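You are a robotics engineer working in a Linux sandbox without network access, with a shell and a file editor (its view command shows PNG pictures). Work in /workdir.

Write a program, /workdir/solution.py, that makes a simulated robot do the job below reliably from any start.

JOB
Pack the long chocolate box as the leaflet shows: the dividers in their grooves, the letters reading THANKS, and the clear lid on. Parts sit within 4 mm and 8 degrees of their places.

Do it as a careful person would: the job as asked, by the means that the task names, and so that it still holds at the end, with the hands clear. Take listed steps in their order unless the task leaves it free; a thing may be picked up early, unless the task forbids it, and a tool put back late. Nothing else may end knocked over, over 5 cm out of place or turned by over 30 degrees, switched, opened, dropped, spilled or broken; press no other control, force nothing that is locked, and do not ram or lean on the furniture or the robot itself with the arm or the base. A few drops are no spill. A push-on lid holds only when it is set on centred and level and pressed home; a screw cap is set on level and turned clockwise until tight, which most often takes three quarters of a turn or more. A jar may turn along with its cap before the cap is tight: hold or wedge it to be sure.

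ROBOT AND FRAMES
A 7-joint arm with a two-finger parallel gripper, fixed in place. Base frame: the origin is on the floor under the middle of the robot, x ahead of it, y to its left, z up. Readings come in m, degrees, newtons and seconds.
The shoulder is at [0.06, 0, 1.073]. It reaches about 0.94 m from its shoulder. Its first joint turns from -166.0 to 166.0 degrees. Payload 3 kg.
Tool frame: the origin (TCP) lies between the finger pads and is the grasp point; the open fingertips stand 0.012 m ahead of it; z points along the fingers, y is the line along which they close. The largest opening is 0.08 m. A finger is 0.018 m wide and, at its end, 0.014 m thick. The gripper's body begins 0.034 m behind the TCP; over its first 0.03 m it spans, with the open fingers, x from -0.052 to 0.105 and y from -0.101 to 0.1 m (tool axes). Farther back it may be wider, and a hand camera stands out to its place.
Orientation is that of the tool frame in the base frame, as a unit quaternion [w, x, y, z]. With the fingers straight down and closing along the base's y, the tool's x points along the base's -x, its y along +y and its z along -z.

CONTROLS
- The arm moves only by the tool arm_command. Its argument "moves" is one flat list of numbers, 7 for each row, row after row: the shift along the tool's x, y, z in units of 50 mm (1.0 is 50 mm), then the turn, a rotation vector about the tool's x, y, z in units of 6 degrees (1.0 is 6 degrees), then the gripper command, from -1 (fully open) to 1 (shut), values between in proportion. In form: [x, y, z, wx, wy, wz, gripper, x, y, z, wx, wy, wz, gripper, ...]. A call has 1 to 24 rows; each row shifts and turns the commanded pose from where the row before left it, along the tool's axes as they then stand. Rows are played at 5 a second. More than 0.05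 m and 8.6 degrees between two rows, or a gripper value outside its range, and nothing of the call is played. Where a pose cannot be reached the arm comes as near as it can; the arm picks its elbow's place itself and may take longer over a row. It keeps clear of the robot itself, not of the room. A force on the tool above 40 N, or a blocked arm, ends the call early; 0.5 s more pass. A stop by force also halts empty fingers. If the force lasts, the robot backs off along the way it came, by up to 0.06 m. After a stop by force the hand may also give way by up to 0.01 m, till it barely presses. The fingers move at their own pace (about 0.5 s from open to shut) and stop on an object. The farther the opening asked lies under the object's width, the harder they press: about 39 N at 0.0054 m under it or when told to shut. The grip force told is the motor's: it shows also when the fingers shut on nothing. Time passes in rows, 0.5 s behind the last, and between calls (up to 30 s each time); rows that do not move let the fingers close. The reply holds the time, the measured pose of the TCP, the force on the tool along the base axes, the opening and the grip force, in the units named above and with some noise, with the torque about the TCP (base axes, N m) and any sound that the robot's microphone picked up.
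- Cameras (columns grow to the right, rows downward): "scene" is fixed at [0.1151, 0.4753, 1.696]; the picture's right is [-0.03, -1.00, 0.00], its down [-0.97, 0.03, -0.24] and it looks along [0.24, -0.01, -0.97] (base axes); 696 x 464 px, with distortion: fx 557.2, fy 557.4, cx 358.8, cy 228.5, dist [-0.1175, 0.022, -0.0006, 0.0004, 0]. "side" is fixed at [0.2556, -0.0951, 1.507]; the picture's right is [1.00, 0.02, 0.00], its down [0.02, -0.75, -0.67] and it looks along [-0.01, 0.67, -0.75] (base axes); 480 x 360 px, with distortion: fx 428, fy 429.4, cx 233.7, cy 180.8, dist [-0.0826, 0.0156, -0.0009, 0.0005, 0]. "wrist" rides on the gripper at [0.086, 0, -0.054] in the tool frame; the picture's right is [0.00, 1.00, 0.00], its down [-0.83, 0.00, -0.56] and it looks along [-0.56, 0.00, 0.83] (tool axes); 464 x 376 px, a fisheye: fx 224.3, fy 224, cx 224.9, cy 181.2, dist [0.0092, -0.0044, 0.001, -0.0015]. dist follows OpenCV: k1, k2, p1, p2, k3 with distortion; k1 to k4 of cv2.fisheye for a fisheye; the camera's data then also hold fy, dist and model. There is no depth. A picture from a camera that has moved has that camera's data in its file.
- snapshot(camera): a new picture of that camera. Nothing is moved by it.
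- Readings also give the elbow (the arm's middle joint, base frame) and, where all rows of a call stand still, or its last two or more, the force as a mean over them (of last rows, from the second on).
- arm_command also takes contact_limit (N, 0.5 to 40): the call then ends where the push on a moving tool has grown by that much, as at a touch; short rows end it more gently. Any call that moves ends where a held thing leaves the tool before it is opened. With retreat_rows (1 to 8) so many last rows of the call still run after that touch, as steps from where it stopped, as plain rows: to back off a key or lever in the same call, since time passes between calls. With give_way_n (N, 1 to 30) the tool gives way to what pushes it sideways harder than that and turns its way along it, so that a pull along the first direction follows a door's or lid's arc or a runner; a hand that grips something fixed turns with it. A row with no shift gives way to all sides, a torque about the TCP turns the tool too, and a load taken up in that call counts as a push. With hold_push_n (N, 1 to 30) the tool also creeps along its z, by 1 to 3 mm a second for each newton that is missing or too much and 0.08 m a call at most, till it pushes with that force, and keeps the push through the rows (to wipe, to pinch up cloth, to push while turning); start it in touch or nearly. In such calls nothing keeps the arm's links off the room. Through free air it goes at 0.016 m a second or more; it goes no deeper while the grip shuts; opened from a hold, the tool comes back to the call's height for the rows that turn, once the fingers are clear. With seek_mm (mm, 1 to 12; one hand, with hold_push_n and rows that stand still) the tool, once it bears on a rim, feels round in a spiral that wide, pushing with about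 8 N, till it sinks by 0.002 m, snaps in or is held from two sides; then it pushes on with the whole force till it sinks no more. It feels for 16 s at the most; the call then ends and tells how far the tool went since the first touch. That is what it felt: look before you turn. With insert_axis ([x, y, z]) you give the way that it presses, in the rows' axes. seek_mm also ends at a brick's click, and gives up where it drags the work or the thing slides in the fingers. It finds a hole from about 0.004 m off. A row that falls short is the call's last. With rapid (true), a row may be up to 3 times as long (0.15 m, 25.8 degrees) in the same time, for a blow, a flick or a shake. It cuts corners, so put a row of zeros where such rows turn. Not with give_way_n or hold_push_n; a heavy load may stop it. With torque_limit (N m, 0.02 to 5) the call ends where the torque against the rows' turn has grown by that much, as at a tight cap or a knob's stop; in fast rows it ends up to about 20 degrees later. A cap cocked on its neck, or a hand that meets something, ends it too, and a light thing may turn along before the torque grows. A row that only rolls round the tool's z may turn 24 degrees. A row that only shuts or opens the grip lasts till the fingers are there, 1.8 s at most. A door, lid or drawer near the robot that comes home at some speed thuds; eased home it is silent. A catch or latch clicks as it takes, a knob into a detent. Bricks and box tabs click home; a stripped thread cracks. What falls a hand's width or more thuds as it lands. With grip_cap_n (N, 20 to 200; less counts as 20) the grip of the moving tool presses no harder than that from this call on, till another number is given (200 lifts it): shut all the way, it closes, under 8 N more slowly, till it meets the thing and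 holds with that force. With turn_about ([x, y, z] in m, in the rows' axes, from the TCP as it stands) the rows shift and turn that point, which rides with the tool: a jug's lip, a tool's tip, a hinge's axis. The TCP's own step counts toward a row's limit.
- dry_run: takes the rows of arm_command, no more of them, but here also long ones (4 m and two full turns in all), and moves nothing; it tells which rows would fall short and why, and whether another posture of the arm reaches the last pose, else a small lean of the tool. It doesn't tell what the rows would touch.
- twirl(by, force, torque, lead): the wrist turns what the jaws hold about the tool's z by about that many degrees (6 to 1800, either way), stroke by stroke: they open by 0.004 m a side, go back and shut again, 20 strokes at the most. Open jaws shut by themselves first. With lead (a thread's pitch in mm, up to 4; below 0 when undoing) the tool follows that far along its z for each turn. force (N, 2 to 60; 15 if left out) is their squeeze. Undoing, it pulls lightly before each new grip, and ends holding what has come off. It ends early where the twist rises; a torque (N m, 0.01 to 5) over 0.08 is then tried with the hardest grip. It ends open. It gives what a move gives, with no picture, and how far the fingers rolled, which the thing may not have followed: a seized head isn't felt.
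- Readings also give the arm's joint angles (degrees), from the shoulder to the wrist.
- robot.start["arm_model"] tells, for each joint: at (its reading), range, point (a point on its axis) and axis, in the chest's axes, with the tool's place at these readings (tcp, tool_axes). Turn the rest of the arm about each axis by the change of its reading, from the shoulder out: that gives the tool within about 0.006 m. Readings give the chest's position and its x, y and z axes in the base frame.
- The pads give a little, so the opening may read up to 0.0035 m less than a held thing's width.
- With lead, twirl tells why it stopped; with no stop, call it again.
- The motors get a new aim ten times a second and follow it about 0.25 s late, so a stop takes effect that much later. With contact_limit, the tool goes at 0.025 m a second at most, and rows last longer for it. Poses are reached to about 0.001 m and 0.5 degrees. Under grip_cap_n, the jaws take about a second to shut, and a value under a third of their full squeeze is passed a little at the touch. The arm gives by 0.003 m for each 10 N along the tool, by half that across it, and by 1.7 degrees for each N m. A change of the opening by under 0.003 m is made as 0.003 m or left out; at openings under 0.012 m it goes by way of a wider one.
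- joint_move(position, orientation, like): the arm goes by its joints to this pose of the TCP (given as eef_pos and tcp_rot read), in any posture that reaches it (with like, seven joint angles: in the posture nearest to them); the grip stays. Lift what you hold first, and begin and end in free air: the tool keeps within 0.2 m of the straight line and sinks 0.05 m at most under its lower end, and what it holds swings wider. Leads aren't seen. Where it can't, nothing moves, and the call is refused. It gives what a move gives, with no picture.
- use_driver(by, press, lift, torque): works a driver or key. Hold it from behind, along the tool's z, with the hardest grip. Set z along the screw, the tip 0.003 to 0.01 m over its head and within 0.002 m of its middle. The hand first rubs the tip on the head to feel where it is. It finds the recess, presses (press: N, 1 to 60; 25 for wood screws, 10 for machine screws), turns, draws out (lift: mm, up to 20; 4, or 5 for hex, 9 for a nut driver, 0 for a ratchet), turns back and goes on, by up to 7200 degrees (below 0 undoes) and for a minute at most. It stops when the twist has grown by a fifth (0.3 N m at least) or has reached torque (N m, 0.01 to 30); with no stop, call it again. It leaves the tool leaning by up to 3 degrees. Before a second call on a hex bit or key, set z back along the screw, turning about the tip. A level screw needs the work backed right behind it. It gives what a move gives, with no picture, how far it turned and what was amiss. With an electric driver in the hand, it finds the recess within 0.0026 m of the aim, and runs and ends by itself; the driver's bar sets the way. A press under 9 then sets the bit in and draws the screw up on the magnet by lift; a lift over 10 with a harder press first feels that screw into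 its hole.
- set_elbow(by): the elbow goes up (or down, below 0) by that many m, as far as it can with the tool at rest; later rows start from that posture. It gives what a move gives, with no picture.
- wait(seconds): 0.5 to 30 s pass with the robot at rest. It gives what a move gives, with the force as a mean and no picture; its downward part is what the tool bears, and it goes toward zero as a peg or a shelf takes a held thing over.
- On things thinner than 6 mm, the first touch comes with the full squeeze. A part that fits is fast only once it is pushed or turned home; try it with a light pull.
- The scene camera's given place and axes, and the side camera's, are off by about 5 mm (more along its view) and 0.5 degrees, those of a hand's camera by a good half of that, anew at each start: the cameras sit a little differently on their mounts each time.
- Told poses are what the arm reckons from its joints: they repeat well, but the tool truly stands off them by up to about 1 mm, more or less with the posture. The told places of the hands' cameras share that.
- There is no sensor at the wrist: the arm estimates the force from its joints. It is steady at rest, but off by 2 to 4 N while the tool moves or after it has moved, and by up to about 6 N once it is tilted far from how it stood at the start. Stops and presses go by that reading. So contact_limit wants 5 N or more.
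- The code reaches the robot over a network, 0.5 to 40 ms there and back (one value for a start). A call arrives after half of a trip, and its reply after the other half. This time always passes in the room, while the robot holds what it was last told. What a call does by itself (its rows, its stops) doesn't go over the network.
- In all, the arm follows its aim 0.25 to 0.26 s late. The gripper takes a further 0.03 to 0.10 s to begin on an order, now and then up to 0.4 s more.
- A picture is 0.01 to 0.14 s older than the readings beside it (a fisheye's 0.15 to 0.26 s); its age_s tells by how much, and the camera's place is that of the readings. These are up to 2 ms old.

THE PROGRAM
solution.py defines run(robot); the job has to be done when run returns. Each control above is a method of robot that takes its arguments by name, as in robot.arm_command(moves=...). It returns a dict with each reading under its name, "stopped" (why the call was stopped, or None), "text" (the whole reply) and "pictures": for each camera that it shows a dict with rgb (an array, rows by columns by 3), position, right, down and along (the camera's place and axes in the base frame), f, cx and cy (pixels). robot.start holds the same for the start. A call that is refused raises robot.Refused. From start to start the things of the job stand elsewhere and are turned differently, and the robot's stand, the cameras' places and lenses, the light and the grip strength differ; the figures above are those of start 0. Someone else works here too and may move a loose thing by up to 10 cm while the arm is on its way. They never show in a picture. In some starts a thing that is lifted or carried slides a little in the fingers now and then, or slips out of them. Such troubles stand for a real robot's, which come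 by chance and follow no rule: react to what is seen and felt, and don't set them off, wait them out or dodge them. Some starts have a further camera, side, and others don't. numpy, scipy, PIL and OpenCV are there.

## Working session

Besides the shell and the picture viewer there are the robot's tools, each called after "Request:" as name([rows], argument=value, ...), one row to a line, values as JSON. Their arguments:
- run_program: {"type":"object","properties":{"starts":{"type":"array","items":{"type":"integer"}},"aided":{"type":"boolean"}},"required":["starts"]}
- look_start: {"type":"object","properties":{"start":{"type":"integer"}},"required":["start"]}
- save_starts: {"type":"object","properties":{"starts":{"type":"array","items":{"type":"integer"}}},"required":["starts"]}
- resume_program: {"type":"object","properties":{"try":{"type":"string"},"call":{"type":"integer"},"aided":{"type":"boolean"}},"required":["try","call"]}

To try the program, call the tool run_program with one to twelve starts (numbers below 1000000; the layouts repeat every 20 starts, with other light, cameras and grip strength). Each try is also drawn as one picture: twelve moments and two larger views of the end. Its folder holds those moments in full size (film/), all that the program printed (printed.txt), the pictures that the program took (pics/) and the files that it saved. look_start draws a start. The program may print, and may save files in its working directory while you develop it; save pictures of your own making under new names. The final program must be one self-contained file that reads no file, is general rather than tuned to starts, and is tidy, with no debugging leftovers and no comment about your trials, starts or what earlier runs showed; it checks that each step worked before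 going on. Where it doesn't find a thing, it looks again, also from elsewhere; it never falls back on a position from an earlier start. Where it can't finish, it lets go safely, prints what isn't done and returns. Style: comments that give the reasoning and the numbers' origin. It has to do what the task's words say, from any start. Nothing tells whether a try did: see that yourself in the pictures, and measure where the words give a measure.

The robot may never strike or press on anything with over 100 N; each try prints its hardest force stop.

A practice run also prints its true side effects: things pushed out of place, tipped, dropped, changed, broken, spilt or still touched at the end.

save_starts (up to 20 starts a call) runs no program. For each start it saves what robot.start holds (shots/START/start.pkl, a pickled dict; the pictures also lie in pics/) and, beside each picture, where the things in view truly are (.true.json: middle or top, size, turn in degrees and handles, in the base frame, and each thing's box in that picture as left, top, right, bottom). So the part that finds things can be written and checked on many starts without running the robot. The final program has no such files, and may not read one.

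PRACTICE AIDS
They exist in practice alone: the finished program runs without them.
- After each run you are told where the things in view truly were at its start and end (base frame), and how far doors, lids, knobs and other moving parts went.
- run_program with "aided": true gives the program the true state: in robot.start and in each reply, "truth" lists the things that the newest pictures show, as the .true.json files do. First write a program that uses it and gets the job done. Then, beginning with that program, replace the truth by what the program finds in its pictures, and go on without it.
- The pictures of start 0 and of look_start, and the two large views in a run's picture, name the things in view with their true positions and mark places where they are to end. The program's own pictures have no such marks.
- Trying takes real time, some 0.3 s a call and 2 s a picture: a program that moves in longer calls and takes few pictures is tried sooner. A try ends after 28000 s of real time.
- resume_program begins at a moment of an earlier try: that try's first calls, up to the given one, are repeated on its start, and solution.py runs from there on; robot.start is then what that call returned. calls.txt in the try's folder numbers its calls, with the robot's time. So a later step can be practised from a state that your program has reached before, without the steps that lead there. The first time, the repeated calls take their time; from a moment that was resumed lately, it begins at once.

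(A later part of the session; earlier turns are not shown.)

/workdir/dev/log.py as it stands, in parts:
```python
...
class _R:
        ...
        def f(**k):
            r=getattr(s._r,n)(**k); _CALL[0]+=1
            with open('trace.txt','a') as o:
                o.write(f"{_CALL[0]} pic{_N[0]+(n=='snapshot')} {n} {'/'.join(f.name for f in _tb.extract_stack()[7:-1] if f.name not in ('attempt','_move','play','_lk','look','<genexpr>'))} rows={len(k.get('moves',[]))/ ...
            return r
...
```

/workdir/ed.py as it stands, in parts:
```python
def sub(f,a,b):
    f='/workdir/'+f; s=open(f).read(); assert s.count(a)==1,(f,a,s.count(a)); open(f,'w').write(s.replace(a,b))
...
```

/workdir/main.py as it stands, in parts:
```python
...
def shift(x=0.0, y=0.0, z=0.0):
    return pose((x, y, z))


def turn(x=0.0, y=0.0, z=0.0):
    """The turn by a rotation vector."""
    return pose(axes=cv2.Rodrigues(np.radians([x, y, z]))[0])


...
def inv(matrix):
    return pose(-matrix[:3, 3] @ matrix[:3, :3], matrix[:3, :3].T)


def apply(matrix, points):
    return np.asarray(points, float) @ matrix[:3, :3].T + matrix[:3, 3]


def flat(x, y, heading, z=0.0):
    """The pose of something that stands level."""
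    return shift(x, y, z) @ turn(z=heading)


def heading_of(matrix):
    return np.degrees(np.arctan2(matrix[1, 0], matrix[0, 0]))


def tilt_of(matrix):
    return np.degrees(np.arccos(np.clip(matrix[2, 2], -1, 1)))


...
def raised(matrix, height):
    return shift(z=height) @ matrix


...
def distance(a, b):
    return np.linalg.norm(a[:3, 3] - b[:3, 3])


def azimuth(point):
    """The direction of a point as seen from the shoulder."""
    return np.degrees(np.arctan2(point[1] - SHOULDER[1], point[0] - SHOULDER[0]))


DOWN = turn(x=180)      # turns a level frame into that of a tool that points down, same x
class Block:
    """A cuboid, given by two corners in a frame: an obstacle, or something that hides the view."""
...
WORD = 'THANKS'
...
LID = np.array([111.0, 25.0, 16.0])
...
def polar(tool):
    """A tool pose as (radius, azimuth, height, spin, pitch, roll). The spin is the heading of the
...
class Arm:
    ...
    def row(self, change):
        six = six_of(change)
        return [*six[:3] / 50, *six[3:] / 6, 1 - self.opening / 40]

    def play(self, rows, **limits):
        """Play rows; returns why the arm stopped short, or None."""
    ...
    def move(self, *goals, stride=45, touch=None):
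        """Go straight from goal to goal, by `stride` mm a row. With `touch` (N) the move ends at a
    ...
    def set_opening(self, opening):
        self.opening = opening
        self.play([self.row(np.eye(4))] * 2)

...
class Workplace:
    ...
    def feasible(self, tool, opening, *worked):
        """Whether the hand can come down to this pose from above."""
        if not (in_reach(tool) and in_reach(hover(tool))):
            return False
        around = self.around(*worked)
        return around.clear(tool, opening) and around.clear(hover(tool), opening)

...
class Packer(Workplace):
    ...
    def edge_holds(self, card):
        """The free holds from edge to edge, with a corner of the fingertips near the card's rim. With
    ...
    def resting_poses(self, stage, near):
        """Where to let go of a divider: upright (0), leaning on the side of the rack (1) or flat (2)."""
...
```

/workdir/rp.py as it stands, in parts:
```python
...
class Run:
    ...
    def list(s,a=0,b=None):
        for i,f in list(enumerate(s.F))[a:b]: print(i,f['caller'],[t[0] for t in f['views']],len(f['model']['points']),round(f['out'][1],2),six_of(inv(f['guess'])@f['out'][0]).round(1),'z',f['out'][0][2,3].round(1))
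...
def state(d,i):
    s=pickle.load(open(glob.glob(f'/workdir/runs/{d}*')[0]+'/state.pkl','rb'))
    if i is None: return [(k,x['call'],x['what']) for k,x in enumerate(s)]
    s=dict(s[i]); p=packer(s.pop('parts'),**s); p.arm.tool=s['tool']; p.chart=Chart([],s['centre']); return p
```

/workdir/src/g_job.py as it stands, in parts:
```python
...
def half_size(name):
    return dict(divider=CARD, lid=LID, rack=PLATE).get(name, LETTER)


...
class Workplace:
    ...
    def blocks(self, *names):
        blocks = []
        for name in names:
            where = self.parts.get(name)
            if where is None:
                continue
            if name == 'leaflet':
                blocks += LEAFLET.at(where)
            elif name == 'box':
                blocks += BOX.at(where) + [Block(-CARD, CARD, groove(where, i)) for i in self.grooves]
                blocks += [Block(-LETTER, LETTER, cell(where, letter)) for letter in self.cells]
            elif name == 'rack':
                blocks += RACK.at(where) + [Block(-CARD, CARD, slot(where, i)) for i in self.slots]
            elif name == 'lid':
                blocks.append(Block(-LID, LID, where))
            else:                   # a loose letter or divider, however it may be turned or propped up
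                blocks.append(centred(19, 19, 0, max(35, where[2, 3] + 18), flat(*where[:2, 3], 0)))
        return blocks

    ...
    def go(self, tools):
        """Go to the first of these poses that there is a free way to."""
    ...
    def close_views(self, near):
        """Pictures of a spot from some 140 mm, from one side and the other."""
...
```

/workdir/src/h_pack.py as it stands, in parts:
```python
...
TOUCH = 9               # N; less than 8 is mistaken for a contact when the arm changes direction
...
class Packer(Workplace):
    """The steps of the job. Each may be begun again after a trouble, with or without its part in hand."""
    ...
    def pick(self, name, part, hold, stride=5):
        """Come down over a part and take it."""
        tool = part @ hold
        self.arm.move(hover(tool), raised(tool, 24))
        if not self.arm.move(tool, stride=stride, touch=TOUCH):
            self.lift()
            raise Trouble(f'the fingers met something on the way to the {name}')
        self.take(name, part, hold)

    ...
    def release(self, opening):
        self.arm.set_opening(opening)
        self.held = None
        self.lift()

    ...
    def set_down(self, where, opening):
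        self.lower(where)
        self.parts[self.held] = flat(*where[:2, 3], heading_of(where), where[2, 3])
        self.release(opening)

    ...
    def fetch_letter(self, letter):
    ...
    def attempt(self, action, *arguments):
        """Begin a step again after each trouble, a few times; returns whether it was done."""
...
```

Request:
run_program(starts=[104,116,119,118], aided=true)

```text
start 104: the program ran to its end; ended at 685 s after 291 calls; force stops 0; side effects: none; picture: runs/028_start104/film.png
truly, at the start (base frame, m): long chocolate box middle [0.419, 0.15, 0.729], turned -42.0 degrees; card divider middle [0.391, 0.325, 0.743], turned -92.0 degrees; card divider middle [0.427, 0.323, 0.743], turned -92.0 degrees; card divider middle [0.463, 0.322, 0.743], turned -92.0 degrees; card divider middle [0.499, 0.32, 0.743], turned -92.0 degrees; card divider middle [0.535, 0.319, 0.743], turned -92.0 degrees; pink letter chocolate middle [0.522, -0.033, 0.732], turned -86.0 degrees; yellow letter chocolate middle [0.396, -0.226, 0.737], turned 162.0 degrees; green letter chocolate middle [0.33, -0.177, 0.732], turned -90.0 degrees; blue letter chocolate middle [0.595, -0.068, 0.732], turned 64.0 degrees; orange letter chocolate middle [0.409, 0.013, 0.732], turned 148.0 degrees; purple letter chocolate middle [0.446, -0.111, 0.74], turned -152.0 degrees; clear chocolate box lid middle [0.589, 0.09, 0.736], turned -90.0 degrees; setting board middle [0.465, -0.145, 0.724], turned -90.0 degrees; sealed wafer carton middle [0.55, -0.517, 0.791], turned -105.0 degrees
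truly, at the end (base frame, m): long chocolate box middle [0.417, 0.148, 0.729], turned -42.0 degrees; card divider middle [0.364, 0.196, 0.737], turned -132.0 degrees; card divider middle [0.465, 0.235, 0.721], turned -126.0 degrees; card divider middle [0.463, 0.322, 0.743], turned -92.0 degrees; card divider middle [0.5, 0.32, 0.743], turned -92.0 degrees; card divider middle [0.536, 0.319, 0.743], turned -92.0 degrees; pink letter chocolate middle [0.522, -0.033, 0.732], turned -86.0 degrees; yellow letter chocolate middle [0.396, -0.226, 0.737], turned 162.0 degrees; green letter chocolate middle [0.33, -0.177, 0.732], turned -90.0 degrees; blue letter chocolate middle [0.595, -0.068, 0.732], turned 64.0 degrees; orange letter chocolate middle [0.409, 0.013, 0.732], turned 148.0 degrees; purple letter chocolate middle [0.446, -0.111, 0.74], turned -152.0 degrees; clear chocolate box lid middle [0.589, 0.09, 0.736], turned -90.0 degrees; divider rack middle [0.463, 0.322, 0.729], turned -92.0 degrees; chocolate leaflet middle [0.745, 0.057, 0.853], turned -92.0 degrees; setting board middle [0.465, -0.145, 0.724], turned -90.0 degrees
truly, parts that move: top small-parts cabinet drawer slides from 0 (shut) to 315 (open) mm: 0 at the start, 0 to 0 on the way, 0 at the end
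0 box
   card [368.3 192.3  18.3] lean 90.0 x up 0.0 pic 12 call 49 truth (array([368., 192.,  19.]), 90, -162.0)
      edges 1 [ 30. 258.  10.] [ 24. 228.  37.]
Trouble: the fingers met something on the way to the divider.
   card [367.9 191.9  18.3] lean 90.0 x up -0.0 pic 16 call 70 truth (array([368., 192.,  19.]), 90, -162.0)
      edges 1 [ 30. 258.  10.] [ 24. 228.  37.]
Trouble: the fingers met something on the way to the divider.
   card [368.6 192.   18.3] lean 90.0 x up -0.0 pic 20 call 91 truth (array([368., 192.,  19.]), 90, -162.0)
      edges 1 [ 30. 258.  10.] [ 24. 228.  37.]
   card [482.3 361.    6.4] lean -66.0 x up -1.0 pic 24 call 119 truth (array([482., 361.,   6.]), 115, 178.0)
      edges 0 [ 21. 227. -22.] [ 20. 269.  44.]
   card [470.3 428.7  13. ] lean 0.0 x up 0.0 pic 28 call 147 truth None
      faces [ 25. 360.  -0.] ()
  done 178
1 table
   card [465. 235.   1.] lean 90.0 x up 0.0 pic 37 call 204 truth (array([465., 235.,   1.]), 90, -126.0)
Trouble: there is no way to take the fallen divider.
   card [465.4 235.    1. ] lean 90.0 x up -0.0 pic 41 call 218 truth (array([465., 235.,   1.]), 90, -126.0)
Trouble: there is no way to take the fallen divider.
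solution.py:2000: RuntimeWarning: invalid value encountered in arcsin
  c=_md(self,o); print('   card',c[:3,3].round(1),'lean',np.degrees(np.arcsin(c[2,1])).round(),'x up',np.degrees(np.arcsin(c[2,0])).round(),'pic',_N[0],'call',_CALL[0],'truth',_truth(self.robot,self.arm,c[:3,3])); return c
   card [465.1 235.    1. ] lean nan x up -0.0 pic 45 call 232 truth (array([465., 235.,   1.]), 90, -126.0)
Trouble: there is no way to take the fallen divider.
   card [465.4 235.1   1. ] lean 90.0 x up 0.0 pic 49 call 246 truth (array([465., 235.,   1.]), 90, -126.0)
Trouble: there is no way to take the fallen divider.
   card [465.1 235.1   1. ] lean 90.0 x up 0.0 pic 53 call 260 truth (array([465., 235.,   1.]), 90, -126.0)
Trouble: there is no way to take the fallen divider.
   card [465.2 235.1   1. ] lean 90.0 x up -0.0 pic 57 call 274 truth (array([465., 235.,   1.]), 90, -126.0)
Trouble: there is no way to take the fallen divider.
   card [465.3 235.4   1. ] lean nan x up 0.0 pic 61 call 288 truth (array([465., 235.,   1.]), 90, -126.0)
Trouble: there is no way to take the fallen divider.
GAVE UP

start 116: the program ran to its end; ended at 617 s after 249 calls; force stops 0; side effects: none; picture: runs/028_start116/film.png
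truly, at the start (base frame, m): long chocolate box middle [0.401, -0.257, 0.729], turned -136.0 degrees; card divider middle [0.458, 0.023, 0.743], turned -144.0 degrees; card divider middle [0.479, -0.006, 0.743], turned -144.0 degrees; card divider middle [0.5, -0.035, 0.743], turned -144.0 degrees; card divider middle [0.521, -0.064, 0.743], turned -144.0 degrees; card divider middle [0.542, -0.094, 0.743], turned -144.0 degrees; pink letter chocolate middle [0.176, -0.271, 0.732], turned -7.0 degrees; yellow letter chocolate middle [0.321, -0.239, 0.732], turned -98.0 degrees; green letter chocolate middle [0.226, -0.228, 0.732], turned -35.0 degrees; blue letter chocolate middle [0.347, -0.518, 0.732], turned 13.0 degrees; orange letter chocolate middle [0.403, -0.352, 0.732], turned 140.0 degrees; purple letter chocolate middle [0.334, -0.125, 0.732], turned -16.0 degrees; clear chocolate box lid middle [0.505, -0.334, 0.736], turned -134.0 degrees; divider rack middle [0.5, -0.035, 0.729], turned -144.0 degrees; chocolate leaflet middle [0.593, -0.471, 0.853], turned -135.0 degrees
truly, at the end (base frame, m): long chocolate box middle [0.398, -0.254, 0.729], turned -135.0 degrees; card divider middle [0.449, -0.204, 0.737], turned 134.0 degrees; card divider middle [0.435, -0.066, 0.721], turned -82.0 degrees; card divider middle [0.5, -0.035, 0.743], turned -144.0 degrees; card divider middle [0.521, -0.065, 0.743], turned -144.0 degrees; card divider middle [0.541, -0.094, 0.743], turned -144.0 degrees; pink letter chocolate middle [0.176, -0.271, 0.732], turned -7.0 degrees; yellow letter chocolate middle [0.321, -0.239, 0.732], turned -98.0 degrees; green letter chocolate middle [0.226, -0.228, 0.732], turned -35.0 degrees; blue letter chocolate middle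 [0.347, -0.518, 0.732], turned 13.0 degrees; orange letter chocolate middle [0.403, -0.352, 0.732], turned 140.0 degrees; purple letter chocolate middle [0.334, -0.125, 0.732], turned -16.0 degrees; clear chocolate box lid middle [0.505, -0.334, 0.736], turned -134.0 degrees; divider rack middle [0.5, -0.035, 0.729], turned -144.0 degrees; setting board middle [0.262, -0.396, 0.724], turned -135.0 degrees; chocolate leaflet middle [0.593, -0.471, 0.853], turned -135.0 degrees
truly, parts that move: top small-parts cabinet drawer slides from 0 (shut) to 315 (open) mm: 0 at the start, 0 to 0 on the way, 0 at the end
0 table
solution.py:2000: RuntimeWarning: invalid value encountered in arcsin
  c=_md(self,o); print('   card',c[:3,3].round(1),'lean',np.degrees(np.arcsin(c[2,1])).round(),'x up',np.degrees(np.arcsin(c[2,0])).round(),'pic',_N[0],'call',_CALL[0],'truth',_truth(self.robot,self.arm,c[:3,3])); return c
   card [427.  -55.7   1. ] lean nan x up 0.0 pic 12 call 49 truth (array([428., -55.,   1.]), 90, 157.0)
      edges 1 [ 13. 257.  10.] [ 24. 223.  37.]
   card [561.5 -56.6   6.6] lean -67.0 x up 0.0 pic 16 call 77 truth (array([563., -56.,   7.]), 116, 126.0)
      edges 0 [ 22. 222. -22.] [ 20. 269.  45.]
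   card [602.2 -25.9  13. ] lean 0.0 x up 0.0 pic 20 call 105 truth None
      faces [ 25. 359.  -0.] ()
  done 136
1 table
   card [434.1 -65.3   1. ] lean 90.0 x up 0.0 pic 29 call 162 truth (array([435., -66.,   1.]), 90, -82.0)
Trouble: there is no way to take the fallen divider.
   card [434.1 -65.2   1. ] lean nan x up -0.0 pic 33 call 176 truth (array([435., -66.,   1.]), 90, -82.0)
Trouble: there is no way to take the fallen divider.
   card [433.9 -65.1   1. ] lean 90.0 x up -0.0 pic 37 call 190 truth (array([435., -66.,   1.]), 90, -82.0)
Trouble: there is no way to take the fallen divider.
   card [434.4 -65.3   1. ] lean 90.0 x up -0.0 pic 41 call 204 truth (array([435., -66.,   1.]), 90, -82.0)
Trouble: there is no way to take the fallen divider.
   card [434.1 -65.8   1. ] lean nan x up 0.0 pic 45 call 218 truth (array([435., -66.,   1.]), 90, -82.0)
Trouble: there is no way to take the fallen divider.
   card [434.2 -65.3   1. ] lean 90.0 x up 0.0 pic 49 call 232 truth (array([435., -66.,   1.]), 90, -82.0)
Trouble: there is no way to take the fallen divider.
   card [434.2 -65.3   1. ] lean 90.0 x up 0.0 pic 53 call 246 truth (array([435., -66.,   1.]), 90, -82.0)
Trouble: there is no way to take the fallen divider.
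GAVE UP

start 119: the program ran to its end; ended at 1226 s after 703 calls; force stops 0; side effects: none; picture: runs/028_start119/film.png
truly, at the start (base frame, m): long chocolate box middle [0.507, 0.18, 0.729], turned -90.0 degrees; card divider middle [0.494, 0.387, 0.743], turned -96.0 degrees; card divider middle [0.53, 0.383, 0.743], turned -96.0 degrees; card divider middle [0.565, 0.379, 0.743], turned -96.0 degrees; card divider middle [0.601, 0.375, 0.743], turned -96.0 degrees; card divider middle [0.637, 0.371, 0.743], turned -96.0 degrees; pink letter chocolate middle [0.435, 0.057, 0.732], turned 101.0 degrees; yellow letter chocolate middle [0.427, 0.254, 0.732], turned 167.0 degrees; green letter chocolate middle [0.639, -0.129, 0.739], turned -136.0 degrees; blue letter chocolate middle [0.612, 0.27, 0.732], turned 36.0 degrees; orange letter chocolate middle [0.588, 0.128, 0.732], turned -164.0 degrees; purple letter chocolate middle [0.583, 0.061, 0.732], turned -176.0 degrees; clear chocolate box lid middle [0.693, 0.173, 0.736], turned -90.0 degrees; setting board middle [0.55, -0.062, 0.724], turned -87.0 degrees
truly, at the end (base frame, m): long chocolate box middle [0.503, 0.18, 0.729], turned -90.0 degrees; card divider middle [0.504, 0.251, 0.737], turned 180.0 degrees; card divider middle [0.503, 0.215, 0.737], turned -180.0 degrees; card divider middle [0.503, 0.18, 0.737], turned 179.0 degrees; card divider middle [0.502, 0.144, 0.737], turned 179.0 degrees; card divider middle [0.502, 0.109, 0.737], turned 180.0 degrees; pink letter chocolate middle [0.435, 0.057, 0.732], turned 101.0 degrees; yellow letter chocolate middle [0.427, 0.254, 0.732], turned 167.0 degrees; green letter chocolate middle [0.639, -0.129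, 0.739], turned -136.0 degrees; blue letter chocolate middle [0.612, 0.27, 0.732], turned 36.0 degrees; orange letter chocolate middle [0.588, 0.128, 0.732], turned -164.0 degrees; purple letter chocolate middle [0.583, 0.061, 0.732], turned -176.0 degrees; clear chocolate box lid middle [0.693, 0.173, 0.736], turned -90.0 degrees; setting board middle [0.55, -0.062, 0.724], turned -87.0 degrees; divider rack middle [0.564, 0.379, 0.729], turned -96.0 degrees; chocolate leaflet middle [0.843, 0.158, 0.853], turned -91.0 degrees
truly, parts that move: top small-parts cabinet drawer slides from 0 (shut) to 315 (open) mm: 0 at the start, 0 to 0 on the way, 0 at the end
0 table
   card [421.  402.7   1. ] lean 90.0 x up -0.0 pic 12 call 49 truth (array([420., 403.,   1.]), 90, -167.0)
      edges 1 [ 13. 235. -15.] [ 18. 225.  12.]
   card [587.9 416.2   6.2] lean 67.0 x up 0.0 pic 16 call 77 truth (array([588., 417.,   6.]), 115, 174.0)
      edges 0 [ 21. 224. -22.] [ 20. 269.  45.]
   card [423.  410.3  13. ] lean 0.0 x up 0.0 pic 20 call 105 truth (array([424., 410.,  13.]), 180, -131.0)
      faces [ 25. 361.  -0.] ()
  done 139
1 table
solution.py:2000: RuntimeWarning: invalid value encountered in arcsin
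  c=_md(self,o); print('   card',c[:3,3].round(1),'lean',np.degrees(np.arcsin(c[2,1])).round(),'x up',np.degrees(np.arcsin(c[2,0])).round(),'pic',_N[0],'call',_CALL[0],'truth',_truth(self.robot,self.arm,c[:3,3])); return c
   card [430.4 382.5   1. ] lean nan x up 0.0 pic 30 call 165 truth (array([430., 382.,   1.]), 90, -114.0)
      edges 1 [ 13. 291. -15.] [ 18. 225.  12.]
   card [587.8 414.8   6.6] lean -64.0 x up -0.0 pic 34 call 193 truth (array([587., 415.,   7.]), 63, 173.0)
      edges 0 [ 24. 225. -22.] [ 25. 269.  42.]
   card [422.7 411.6  13. ] lean 0.0 x up 0.0 pic 38 call 221 truth (array([423., 411.,  13.]), 0, -131.0)
      faces [ 25. 360.  -0.] ()
  done 252
2 box
   card [492.2 253.4  31.4] lean 14.0 x up 1.0 pic 47 call 278 truth (array([492., 254.,  31.]), 16, -153.0)
      faces [ 45. 354.  15.] ()
  done 310
3 rack
   card [521.5 375.   16.9] lean 70.0 x up -7.0 pic 56 call 336 truth (array([521., 375.,  18.]), 70, -78.0)
      edges 1 [ 28. 332. -15.] [ 19. 225.  -7.]
Trouble: the part slipped out of the fingers.
   card [515.4 378.8  15. ] lean 71.0 x up -1.0 pic 60 call 362 truth (array([516., 378.,  16.]), 70, -96.0)
      edges 1 [ 27. 314. -15.] [ 19. 225.  -7.]
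   card [588.2 415.7   6.7] lean 64.0 x up 0.0 pic 64 call 390 truth (array([588., 415.,   7.]), 63, 174.0)
      edges 0 [ 22. 226. -22.] [ 21. 269.  42.]
   card [423.2 410.9  13. ] lean 0.0 x up 0.0 pic 68 call 418 truth (array([424., 410.,  13.]), 0, -131.0)
      faces [ 25. 360.  -0.] ()
  done 449
4 box
Trouble: the fallen divider is not to be seen.
   card [497.7 259.4  26.1] lean 57.0 x up -17.0 pic 133 call 644 truth (array([497., 260.,  25.]), 60, -153.0)
      edges 0 [ 42. 263. -14.] [ 24. 268.  46.]
   card [423.5 329.7  13. ] lean 0.0 x up 0.0 pic 137 call 672 truth (array([424., 330.,  13.]), 0, -139.0)
      faces [ 25. 358.  -0.] ()
  done 703

start 118: the program ran to its end; ended at 763 s after 427 calls; force stops 0; side effects: none; picture: runs/028_start118/film.png
truly, at the start (base frame, m): long chocolate box middle [0.331, 0.426, 0.729], turned -160.0 degrees; card divider middle [0.135, 0.627, 0.743], turned -33.0 degrees; card divider middle [0.155, 0.657, 0.743], turned -33.0 degrees; card divider middle [0.175, 0.688, 0.743], turned -33.0 degrees; card divider middle [0.194, 0.718, 0.743], turned -33.0 degrees; card divider middle [0.214, 0.748, 0.743], turned -33.0 degrees; pink letter chocolate middle [0.253, 0.291, 0.732], turned -20.0 degrees; yellow letter chocolate middle [0.63, 0.448, 0.732], turned 160.0 degrees; green letter chocolate middle [0.368, 0.217, 0.732], turned -112.0 degrees; blue letter chocolate middle [0.191, 0.46, 0.732], turned 106.0 degrees; orange letter chocolate middle [0.593, 0.409, 0.732], turned -129.0 degrees; purple letter chocolate middle [0.476, 0.231, 0.737], turned -44.0 degrees; clear chocolate box lid middle [0.407, 0.576, 0.736], turned -45.0 degrees; divider rack middle [0.175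, 0.688, 0.729], turned -33.0 degrees
truly, at the end (base frame, m): long chocolate box middle [0.331, 0.425, 0.729], turned -160.0 degrees; card divider middle [0.264, 0.401, 0.737], turned 110.0 degrees; card divider middle [0.297, 0.414, 0.737], turned -71.0 degrees; card divider middle [0.204, 0.742, 0.745], turned -123.0 degrees; card divider middle [0.193, 0.716, 0.743], turned -33.0 degrees; card divider middle [0.214, 0.748, 0.743], turned -33.0 degrees; pink letter chocolate middle [0.253, 0.291, 0.732], turned -20.0 degrees; yellow letter chocolate middle [0.63, 0.448, 0.732], turned 160.0 degrees; green letter chocolate middle [0.368, 0.217, 0.732], turned -112.0 degrees; blue letter chocolate middle [0.191, 0.46, 0.732], turned 106.0 degrees; orange letter chocolate middle [0.593, 0.409, 0.732], turned -129.0 degrees; purple letter chocolate middle [0.476, 0.231, 0.737], turned -44.0 degrees; clear chocolate box lid middle [0.407, 0.576, 0.736], turned -45.0 degrees; divider rack middle [0.174, 0.687, 0.729], turned -33.0 degrees; chocolate leaflet middle [0.503, 0.686, 0.853], turned -47.0 degrees
  c=_md(self,o); print('   card',c[:3,3].round(1),'lean',np.degrees(np.arcsin(c[2,1])).round(),'x up',np.degrees(np.arcsin(c[2,0])).round(),'pic',_N[0],'call',_CALL[0],'truth',_truth(self.robot,self.arm,c[:3,3])); return c
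   card [290.6 500.7   1. ] lean nan x up 0.0 pic 20 call 89 truth (array([291., 501.,   1.]), 90, -25.0)
      edges 1 [ 13. 180. -15.] [ 18. 244.  12.]
   card [152.2 721.8   6.9] lean 65.0 x up 1.0 pic 24 call 117 truth (array([152., 723.,   7.]), 117, 57.0)
      edges 0 [ 22. 245. -22.] [21. 91. 43.]
   card [212.1 581.4  13. ] lean 0.0 x up 0.0 pic 28 call 146 truth (array([212., 582.,  13.]), 180, -106.0)
      faces [ 25. 361.  -0.] ()
  done 178
1 table
   card [201.5 573.8   1. ] lean 90.0 x up 0.0 pic 37 call 204 truth (array([202., 574.,   1.]), 90, -55.0)
      edges 1 [ 13. 318. -15.] [ 19. 244.  12.]
Trouble: the fingers met something on the way to the divider.
   card [201.7 573.7   1. ] lean 90.0 x up -0.0 pic 41 call 225 truth (array([202., 574.,   1.]), 90, -55.0)
      edges 1 [ 13. 318. -15.] [ 19. 244.  12.]
   card [152.1 722.    7.3] lean 62.0 x up -1.0 pic 45 call 253 truth (array([153., 723.,   7.]), 118, -123.0)
      edges 0 [ 24. 244. -15.] [23. 91. 47.]
   card [210.5 581.1  13. ] lean 0.0 x up 0.0 pic 49 call 282 truth None
      faces [ 25. 362.  -0.] ()
  done 314
2 rack
   card [203.3 741.9  24.1] lean 41.0 x up -49.0 pic 58 call 340 truth (array([204., 742.,  25.]), 90, -123.0)
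Trouble: there is no way to take the fallen divider.
   card [204.1 743.5  23.4] lean 45.0 x up -45.0 pic 62 call 354 truth (array([204., 742.,  25.]), 90, -123.0)
Trouble: there is no way to take the fallen divider.
   card [204.3 742.5  23.8] lean 44.0 x up -46.0 pic 66 call 368 truth (array([204., 742.,  25.]), 90, -123.0)
Trouble: there is no way to take the fallen divider.
   card [204.  743.5  23.6] lean 43.0 x up -47.0 pic 70 call 382 truth (array([204., 742.,  25.]), 90, -123.0)
Trouble: there is no way to take the fallen divider.
   card [204.6 741.8  25.2] lean 42.0 x up -48.0 pic 74 call 396 truth (array([204., 742.,  25.]), 90, -123.0)
Trouble: there is no way to take the fallen divider.
   card [203.9 741.1  24.9] lean 40.0 x up -49.0 pic 78 call 410 truth (array([204., 742.,  25.]), 90, -123.0)
Trouble: there is no way to take the fallen divider.
   card [204.1 742.2  25.1] lean 42.0 x up -47.0 pic 82 call 424 truth (array([204., 742.,  25.]), 90, -123.0)
Trouble: there is no way to take the fallen divider.
GAVE UP
```

```bash
cat /tmp/bash_jobs.1000/a62a0258234c/stdout | cut -c1-200 | grep -v array; cd /workdir; cat > t.py <<'E'
from rp import *
import main
for d,card in (('028_start104',flat(465,235,-126,1)@turn(x=90)),('028_start116',flat(435,-66,-82,1)@turn(x=90))):
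    p=state(d,-1); p.parts['divider']=card
    rest=list(p.resting_poses(1,0)); print([r[:2,3].round() for r in rest])
    for r in rest[::3]:
        H=[(f,h) for f,h in p.edge_holds(r) if abs(f[0,0])>.5]
        print(r[:3,3].round(),[(polar(r@h)[3:5].round().tolist()) for f,h in H])
        print([ (rs[:2,3].round().tolist(),polar(w@inv(f)@h)[3:5].round().tolist()) for rs in p.resting_poses(0,r[:2,3]) for w in [rs] for f,h in H if tilt_of(w@inv(f)@h@DOWN)<55 and p.feasible(w@inv(f)@h,50,'divider')])
E
timeout 500 python t.py
```

```text
[(0, 0, ('survey',)), (1, 36, ('place_divider', 0)), (2, 93, ('place_divider', 1)), (3, 307, ('place_divider', 2))] [[ -1.   1.   0. 482.]
 [ -1.  -1.   0. 229.]
 [  0.   0.   1.  13.]
 [  0.   0.   0.   1.]]
55 [False, False, False]
[483.2 360.2   8.6] False
[447.2 361.5   8.6] False
[519.2 358.8   8.6] False
[411.3 362.9   8.6] False
[444.3 285.5   8.6] False
[480.3 284.2   8.6] False
[408.4 286.9   8.6] False
[516.3 282.8   8.6] False
1.3 1.3 1.4 3.7 3.4 0.6 1.4 4.3 2.5 2.9 5.5 1.1 0.6 0.8 2.2 1.7 1.8 3.7 1.3 5.0 0.2 1.9 2.2 1.6 3.8 1.6 5.5 0.3
[array([483., 360.]), array([447., 361.]), array([519., 359.]), array([411., 362.]), array([445., 285.]), array([481., 284.]), array([409., 286.]), array([516., 283.])]
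[483. 360.   8.] [[227.0, -2.0], [228.0, -2.0]]
[]
[411. 362.   8.] [[223.0, 35.0], [222.0, -2.0], [222.0, -2.0]]
[]
[409. 286.   8.] [[229.0, 25.0], [228.0, 25.0], [229.0, 10.0], [229.0, 10.0], [229.0, 2.0], [229.0, 2.0]]
[]
[array([541., -27.]), array([520.,   2.]), array([562., -57.]), array([499.,  31.]), array([458., -43.]), array([479., -72.]), array([437., -13.]), array([ 500., -101.])]
[541. -27.   7.] [[219.0, -2.0], [219.0, -2.0]]
[]
[499.  31.   7.] [[212.0, 35.0], [211.0, -2.0], [212.0, -2.0]]
[]
[437. -13.   7.] [[218.0, 25.0], [217.0, 25.0], [218.0, 10.0], [218.0, 10.0], [218.0, 2.0], [218.0, 2.0]]
[]
```

```bash
cd /workdir && python - <<'E'
from ed import *
sub('src/g_job.py',"""            elif name == 'lid':
                blocks.append(Block(-LID, LID, where))
            else:                   # a loose letter or divider, however it may be turned or propped up
""","""            elif name not in WORD:
                blocks.append(Block(-half_size(name), half_size(name), where))
            else:                   # a loose letter, however it may be turned or propped up
""")
f='src/h_pack.py'
sub(f,"self.parts[self.held] = flat(*where[:2, 3], heading_of(where), where[2, 3])","self.parts[self.held] = where")
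sub(f,"if not self.arm.move(tool, stride=stride, touch=TOUCH):","if not self.arm.move(tool, stride=stride, touch=TOUCH) and distance(self.arm.tool, tool) > 2:")
E
cat > dev/ldrop.py <<'E'
_NAME=dict(zip(WORD,['pink','yellow','green','blue','orange','purple']))
def _run(robot):
    p=Packer(robot); arm=p.arm; p.attempt(p.survey); out=[]
    rng=np.random.default_rng(int(abs(p.parts['box'][0,3])*10))
    for i in range(5): p.attempt(p.place_divider,i)
    try:
      for k,letter in enumerate(rng.permutation(list(WORD))):
        letter=str(letter); what='rack' if k in(1,4) else 'box'
        try:
            p.fetch_letter(letter)
            at=(p.parts['rack']@shift(rng.uniform(-30,30),-50 if k==1 else 50) if what=='rack' else p.parts['box']@shift({0:-85,2:-28,3:28,5:85}[k]+rng.uniform(-10,10),rng.uniform(-20,20)))[:2,3]
            p.go(flat(*at,azimuth(at)+s,80)@DOWN for s in rng.uniform(120,330,8))
            d=rng.normal(size=2)*6; arm.opening=44
            arm.play([arm.row(shift(*d))]*2+[arm.row(np.eye(4))]*2); arm.origin=arm.tool; p.held=None; arm.set_opening(80); arm.move(raised(arm.tool,15))
            views=list(islice(p.close_views(np.r_[at,10]),4))
            T=[t for t in robot.snapshot(camera='wrist')['truth'] if t['name'].startswith(_NAME[letter])]
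            if T: print(letter,what,apply(inv(p.parts[what]),np.array(T[0]['centre'])*1e3-(0,0,720)).round(),T[0].get('tilt'))
            out.append(dict(letter=letter,what=what,at=at,views=[(v.picture,v.mount) for v in views],truth=T,parts=dict(p.parts)))
        except Trouble as t:
            print(k,t); p.release(80)
    finally: _pk.dump(out,open('ldrops.pkl','wb'))
E
python build.py log ldrop; timeout 500 python t.py | cut -c1-150 | head -4
```

```text
[array([483., 360.]), array([447., 361.]), array([519., 359.]), array([411., 362.]), array([445., 285.]), array([481., 284.]), array([409., 286.]), ar
[483. 360.   8.] [[228.0, -15.0], [228.0, -15.0], [228.0, -22.0], [228.0, -22.0], [227.0, -2.0], [228.0, -2.0]]
[([472.0, 428.0], [269.0, 48.0]), ([472.0, 428.0], [269.0, 41.0]), ([472.0, 428.0], [269.0, 41.0]), ([472.0, 428.0], [299.0, 48.0]), ([472.0, 428.0], 
[411. 362.   8.] [[222.0, -15.0], [222.0, -15.0], [223.0, 35.0], [222.0, -22.0], [222.0, -22.0], [222.0, -2.0], [222.0, -2.0]]
```

Request:
run_program(starts=[104,106,116,119], aided=true)

```text
start 104: the program ran to its end; ended at 358 s after 355 calls; force stops 0; side effects: none; picture: runs/029_start104/film.png
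truly, at the start (base frame, m): long chocolate box middle [0.419, 0.15, 0.729], turned -42.0 degrees; card divider middle [0.391, 0.325, 0.743], turned -92.0 degrees; card divider middle [0.427, 0.323, 0.743], turned -92.0 degrees; card divider middle [0.463, 0.322, 0.743], turned -92.0 degrees; card divider middle [0.499, 0.32, 0.743], turned -92.0 degrees; card divider middle [0.535, 0.319, 0.743], turned -92.0 degrees; pink letter chocolate middle [0.522, -0.033, 0.732], turned -86.0 degrees; yellow letter chocolate middle [0.396, -0.226, 0.737], turned 162.0 degrees; green letter chocolate middle [0.33, -0.177, 0.732], turned -90.0 degrees; blue letter chocolate middle [0.595, -0.068, 0.732], turned 64.0 degrees; orange letter chocolate middle [0.409, 0.013, 0.732], turned 148.0 degrees; purple letter chocolate middle [0.446, -0.111, 0.74], turned -152.0 degrees; clear chocolate box lid middle [0.589, 0.09, 0.736], turned -90.0 degrees; setting board middle [0.465, -0.145, 0.724], turned -90.0 degrees; sealed wafer carton middle [0.55, -0.517, 0.791], turned -105.0 degrees
truly, at the end (base frame, m): long chocolate box middle [0.421, 0.154, 0.729], turned -42.0 degrees; card divider middle [0.368, 0.2, 0.737], turned -132.0 degrees; card divider middle [0.394, 0.177, 0.737], turned -132.0 degrees; card divider middle [0.421, 0.154, 0.737], turned -132.0 degrees; card divider middle [0.447, 0.13, 0.737], turned -132.0 degrees; card divider middle [0.474, 0.106, 0.737], turned -132.0 degrees; pink letter chocolate middle [0.38, 0.192, 0.745], turned -132.0 degrees; yellow letter chocolate middle [0.488, 0.097, 0.743], turned -41.0 degrees; green letter chocolate middle [0.352, 0.214, 0.749], turned -108.0 degrees; blue letter chocolate middle [0.433, 0.145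, 0.745], turned 53.0 degrees; orange letter chocolate middle [0.662, 0.324, 0.732], turned 140.0 degrees; purple letter chocolate middle [0.366, 0.437, 0.735], turned 69.0 degrees; clear chocolate box lid middle [0.589, 0.09, 0.736], turned -90.0 degrees; setting board middle [0.465, -0.145, 0.724], turned -90.0 degrees; divider rack middle [0.464, 0.321, 0.729], turned -92.0 degrees; chocolate leaflet middle [0.745, 0.057, 0.853], turned -92.0 degrees
truly, parts that move: top small-parts cabinet drawer slides from 0 (shut) to 315 (open) mm: 0 at the start, 0 to 0 on the way, 0 at the end
A box [-93.  -3.  28.] 67
S rack [-111. -103.   14.] 90
T box [-57.  -0.  23.] 90
N box [14. -0. 23.] 90
K rack [ -9. 198.  11.] 0
H box [87.  1. 21.] 40

start 106: the program ran to its end; ended at 399 s after 362 calls; force stops 0; side effects: none; picture: runs/029_start106/film.png
truly, at the start (base frame, m): long chocolate box middle [0.535, 0.12, 0.729], turned -90.0 degrees; card divider middle [0.437, 0.369, 0.743], turned -82.0 degrees; card divider middle [0.473, 0.375, 0.743], turned -82.0 degrees; card divider middle [0.509, 0.38, 0.743], turned -82.0 degrees; card divider middle [0.544, 0.385, 0.743], turned -82.0 degrees; card divider middle [0.58, 0.391, 0.743], turned -82.0 degrees; pink letter chocolate middle [0.368, -0.005, 0.732], turned -161.0 degrees; yellow letter chocolate middle [0.4, 0.124, 0.732], turned 81.0 degrees; green letter chocolate middle [0.664, -0.18, 0.736], turned -97.0 degrees; blue letter chocolate middle [0.389, 0.252, 0.732], turned -28.0 degrees; orange letter chocolate middle [0.508, -0.177, 0.735], turned 179.0 degrees; purple letter chocolate middle [0.456, 0.064, 0.732], turned -81.0 degrees; clear chocolate box lid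 middle [0.633, 0.149, 0.736], turned -76.0 degrees; divider rack middle [0.509, 0.38, 0.729], turned -82.0 degrees
truly, at the end (base frame, m): long chocolate box middle [0.539, 0.12, 0.729], turned -90.0 degrees; card divider middle [0.539, 0.191, 0.737], turned 180.0 degrees; card divider middle [0.539, 0.156, 0.737], turned 180.0 degrees; card divider middle [0.539, 0.12, 0.737], turned 180.0 degrees; card divider middle [0.539, 0.085, 0.737], turned 180.0 degrees; card divider middle [0.538, 0.049, 0.737], turned 180.0 degrees; pink letter chocolate middle [0.541, 0.069, 0.744], turned -180.0 degrees; yellow letter chocolate middle [0.545, 0.138, 0.754], turned 168.0 degrees; green letter chocolate middle [0.453, 0.358, 0.746], turned -175.0 degrees; blue letter chocolate middle [0.539, 0.209, 0.751], turned -137.0 degrees; orange letter chocolate middle [0.564, 0.462, 0.735], turned 40.0 degrees; purple letter chocolate middle [0.54, 0.106, 0.745], turned 179.0 degrees; clear chocolate box lid middle [0.633, 0.149, 0.736], turned -76.0 degrees; setting board middle [0.576, -0.088, 0.724], turned -97.0 degrees; chocolate leaflet middle [0.799, 0.12, 0.853], turned -90.0 degrees; divider rack middle [0.505, 0.379, 0.729], turned -81.0 degrees
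truly, parts that move: top small-parts cabinet drawer slides from 0 (shut) to 315 (open) mm: 0 at the start, 0 to 0 on the way, 0 at the end
N box [-89.  -1.  31.] 56
A rack [ 14. -54.  27.] 19
H box [-17.   7.  35.] 50
S box [14.  0. 25.] 90
K rack [-73.  70.  16.] 90
T box [51.  1. 24.] 90

start 116: the program ran to its end; ended at 378 s after 358 calls; force stops 0; side effects: none; picture: runs/029_start116/film.png
truly, at the start (base frame, m): long chocolate box middle [0.401, -0.257, 0.729], turned -136.0 degrees; card divider middle [0.458, 0.023, 0.743], turned -144.0 degrees; card divider middle [0.479, -0.006, 0.743], turned -144.0 degrees; card divider middle [0.5, -0.035, 0.743], turned -144.0 degrees; card divider middle [0.521, -0.064, 0.743], turned -144.0 degrees; card divider middle [0.542, -0.094, 0.743], turned -144.0 degrees; pink letter chocolate middle [0.176, -0.271, 0.732], turned -7.0 degrees; yellow letter chocolate middle [0.321, -0.239, 0.732], turned -98.0 degrees; green letter chocolate middle [0.226, -0.228, 0.732], turned -35.0 degrees; blue letter chocolate middle [0.347, -0.518, 0.732], turned 13.0 degrees; orange letter chocolate middle [0.403, -0.352, 0.732], turned 140.0 degrees; purple letter chocolate middle [0.334, -0.125, 0.732], turned -16.0 degrees; clear chocolate box lid middle [0.505, -0.334, 0.736], turned -134.0 degrees; divider rack middle [0.5, -0.035, 0.729], turned -144.0 degrees; chocolate leaflet middle [0.593, -0.471, 0.853], turned -135.0 degrees
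truly, at the end (base frame, m): long chocolate box middle [0.404, -0.258, 0.729], turned -136.0 degrees; card divider middle [0.454, -0.209, 0.737], turned 134.0 degrees; card divider middle [0.429, -0.233, 0.737], turned 134.0 degrees; card divider middle [0.403, -0.258, 0.737], turned 134.0 degrees; card divider middle [0.378, -0.283, 0.737], turned 134.0 degrees; card divider middle [0.352, -0.308, 0.737], turned 134.0 degrees; pink letter chocolate middle [0.394, -0.269, 0.745], turned 136.0 degrees; yellow letter chocolate middle [0.475, 0.015, 0.745], turned 38.0 degrees; green letter chocolate middle [0.537, -0.07, 0.747], turned 134.0 degrees; blue letter chocolate middle [0.277, -0.272, 0.735], turned 57.0 degrees; orange letter chocolate middle [0.416, -0.245, 0.745], turned 132.0 degrees; purple letter chocolate middle [0.467, -0.199, 0.743], turned 44.0 degrees; clear chocolate box lid middle [0.505, -0.334, 0.736], turned -134.0 degrees; setting board middle [0.262, -0.396, 0.724], turned -135.0 degrees; divider rack middle [0.5, -0.035, 0.729], turned -144.0 degrees; chocolate leaflet middle [0.593, -0.471, 0.853], turned -135.0 degrees
truly, parts that move: top small-parts cabinet drawer slides from 0 (shut) to 315 (open) mm: 0 at the start, 0 to 0 on the way, 0 at the end
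S box [-87.   1.  23.] 52
H rack [ -9. -55.  25.] 90
K box [-37. -12.  42.] 1
T box [14.  1. 25.] 90
A rack [-10.  51.  27.] 26
N box [100. -78.  15.] 90

start 119: the program ran to its end; ended at 342 s after 326 calls; force stops 0; side effects: none; picture: runs/029_start119/film.png
truly, at the start (base frame, m): long chocolate box middle [0.507, 0.18, 0.729], turned -90.0 degrees; card divider middle [0.494, 0.387, 0.743], turned -96.0 degrees; card divider middle [0.53, 0.383, 0.743], turned -96.0 degrees; card divider middle [0.565, 0.379, 0.743], turned -96.0 degrees; card divider middle [0.601, 0.375, 0.743], turned -96.0 degrees; card divider middle [0.637, 0.371, 0.743], turned -96.0 degrees; pink letter chocolate middle [0.435, 0.057, 0.732], turned 101.0 degrees; yellow letter chocolate middle [0.427, 0.254, 0.732], turned 167.0 degrees; green letter chocolate middle [0.639, -0.129, 0.739], turned -136.0 degrees; blue letter chocolate middle [0.612, 0.27, 0.732], turned 36.0 degrees; orange letter chocolate middle [0.588, 0.128, 0.732], turned -164.0 degrees; purple letter chocolate middle [0.583, 0.061, 0.732], turned -176.0 degrees; clear chocolate box lid middle [0.693, 0.173, 0.736], turned -90.0 degrees; setting board middle [0.55, -0.062, 0.724], turned -87.0 degrees
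truly, at the end (base frame, m): long chocolate box middle [0.511, 0.176, 0.729], turned -90.0 degrees; card divider middle [0.511, 0.248, 0.737], turned -180.0 degrees; card divider middle [0.51, 0.212, 0.737], turned -180.0 degrees; card divider middle [0.511, 0.176, 0.737], turned -180.0 degrees; card divider middle [0.511, 0.141, 0.737], turned -180.0 degrees; card divider middle [0.511, 0.106, 0.737], turned -180.0 degrees; pink letter chocolate middle [0.671, 0.493, 0.735], turned -67.0 degrees; yellow letter chocolate middle [0.512, 0.089, 0.75], turned -23.0 degrees; green letter chocolate middle [0.623, -0.01, 0.74], turned -125.0 degrees; blue letter chocolate middle [0.518, 0.39, 0.748], turned 111.0 degrees; orange letter chocolate middle [0.51, 0.192, 0.745], turned 176.0 degrees; purple letter chocolate middle [0.51, 0.159, 0.745], turned 0.0 degrees; clear chocolate box lid middle [0.693, 0.173, 0.736], turned -90.0 degrees; setting board middle [0.55, -0.062, 0.724], turned -87.0 degrees; divider rack middle [0.567, 0.378, 0.729], turned -97.0 degrees; chocolate leaflet middle [0.843, 0.158, 0.853], turned -91.0 degrees
truly, parts that move: top small-parts cabinet drawer slides from 0 (shut) to 315 (open) mm: 0 at the start, 0 to 0 on the way, 0 at the end
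0 the part slipped out of the fingers
N rack [ -6. -50.  28.] 17
K box [-17.  -1.  24.] 90
S box [ 33. -17.  41.] 1
T rack [-124.   91.   15.] 90
H box [86.  0. 29.] 52
```

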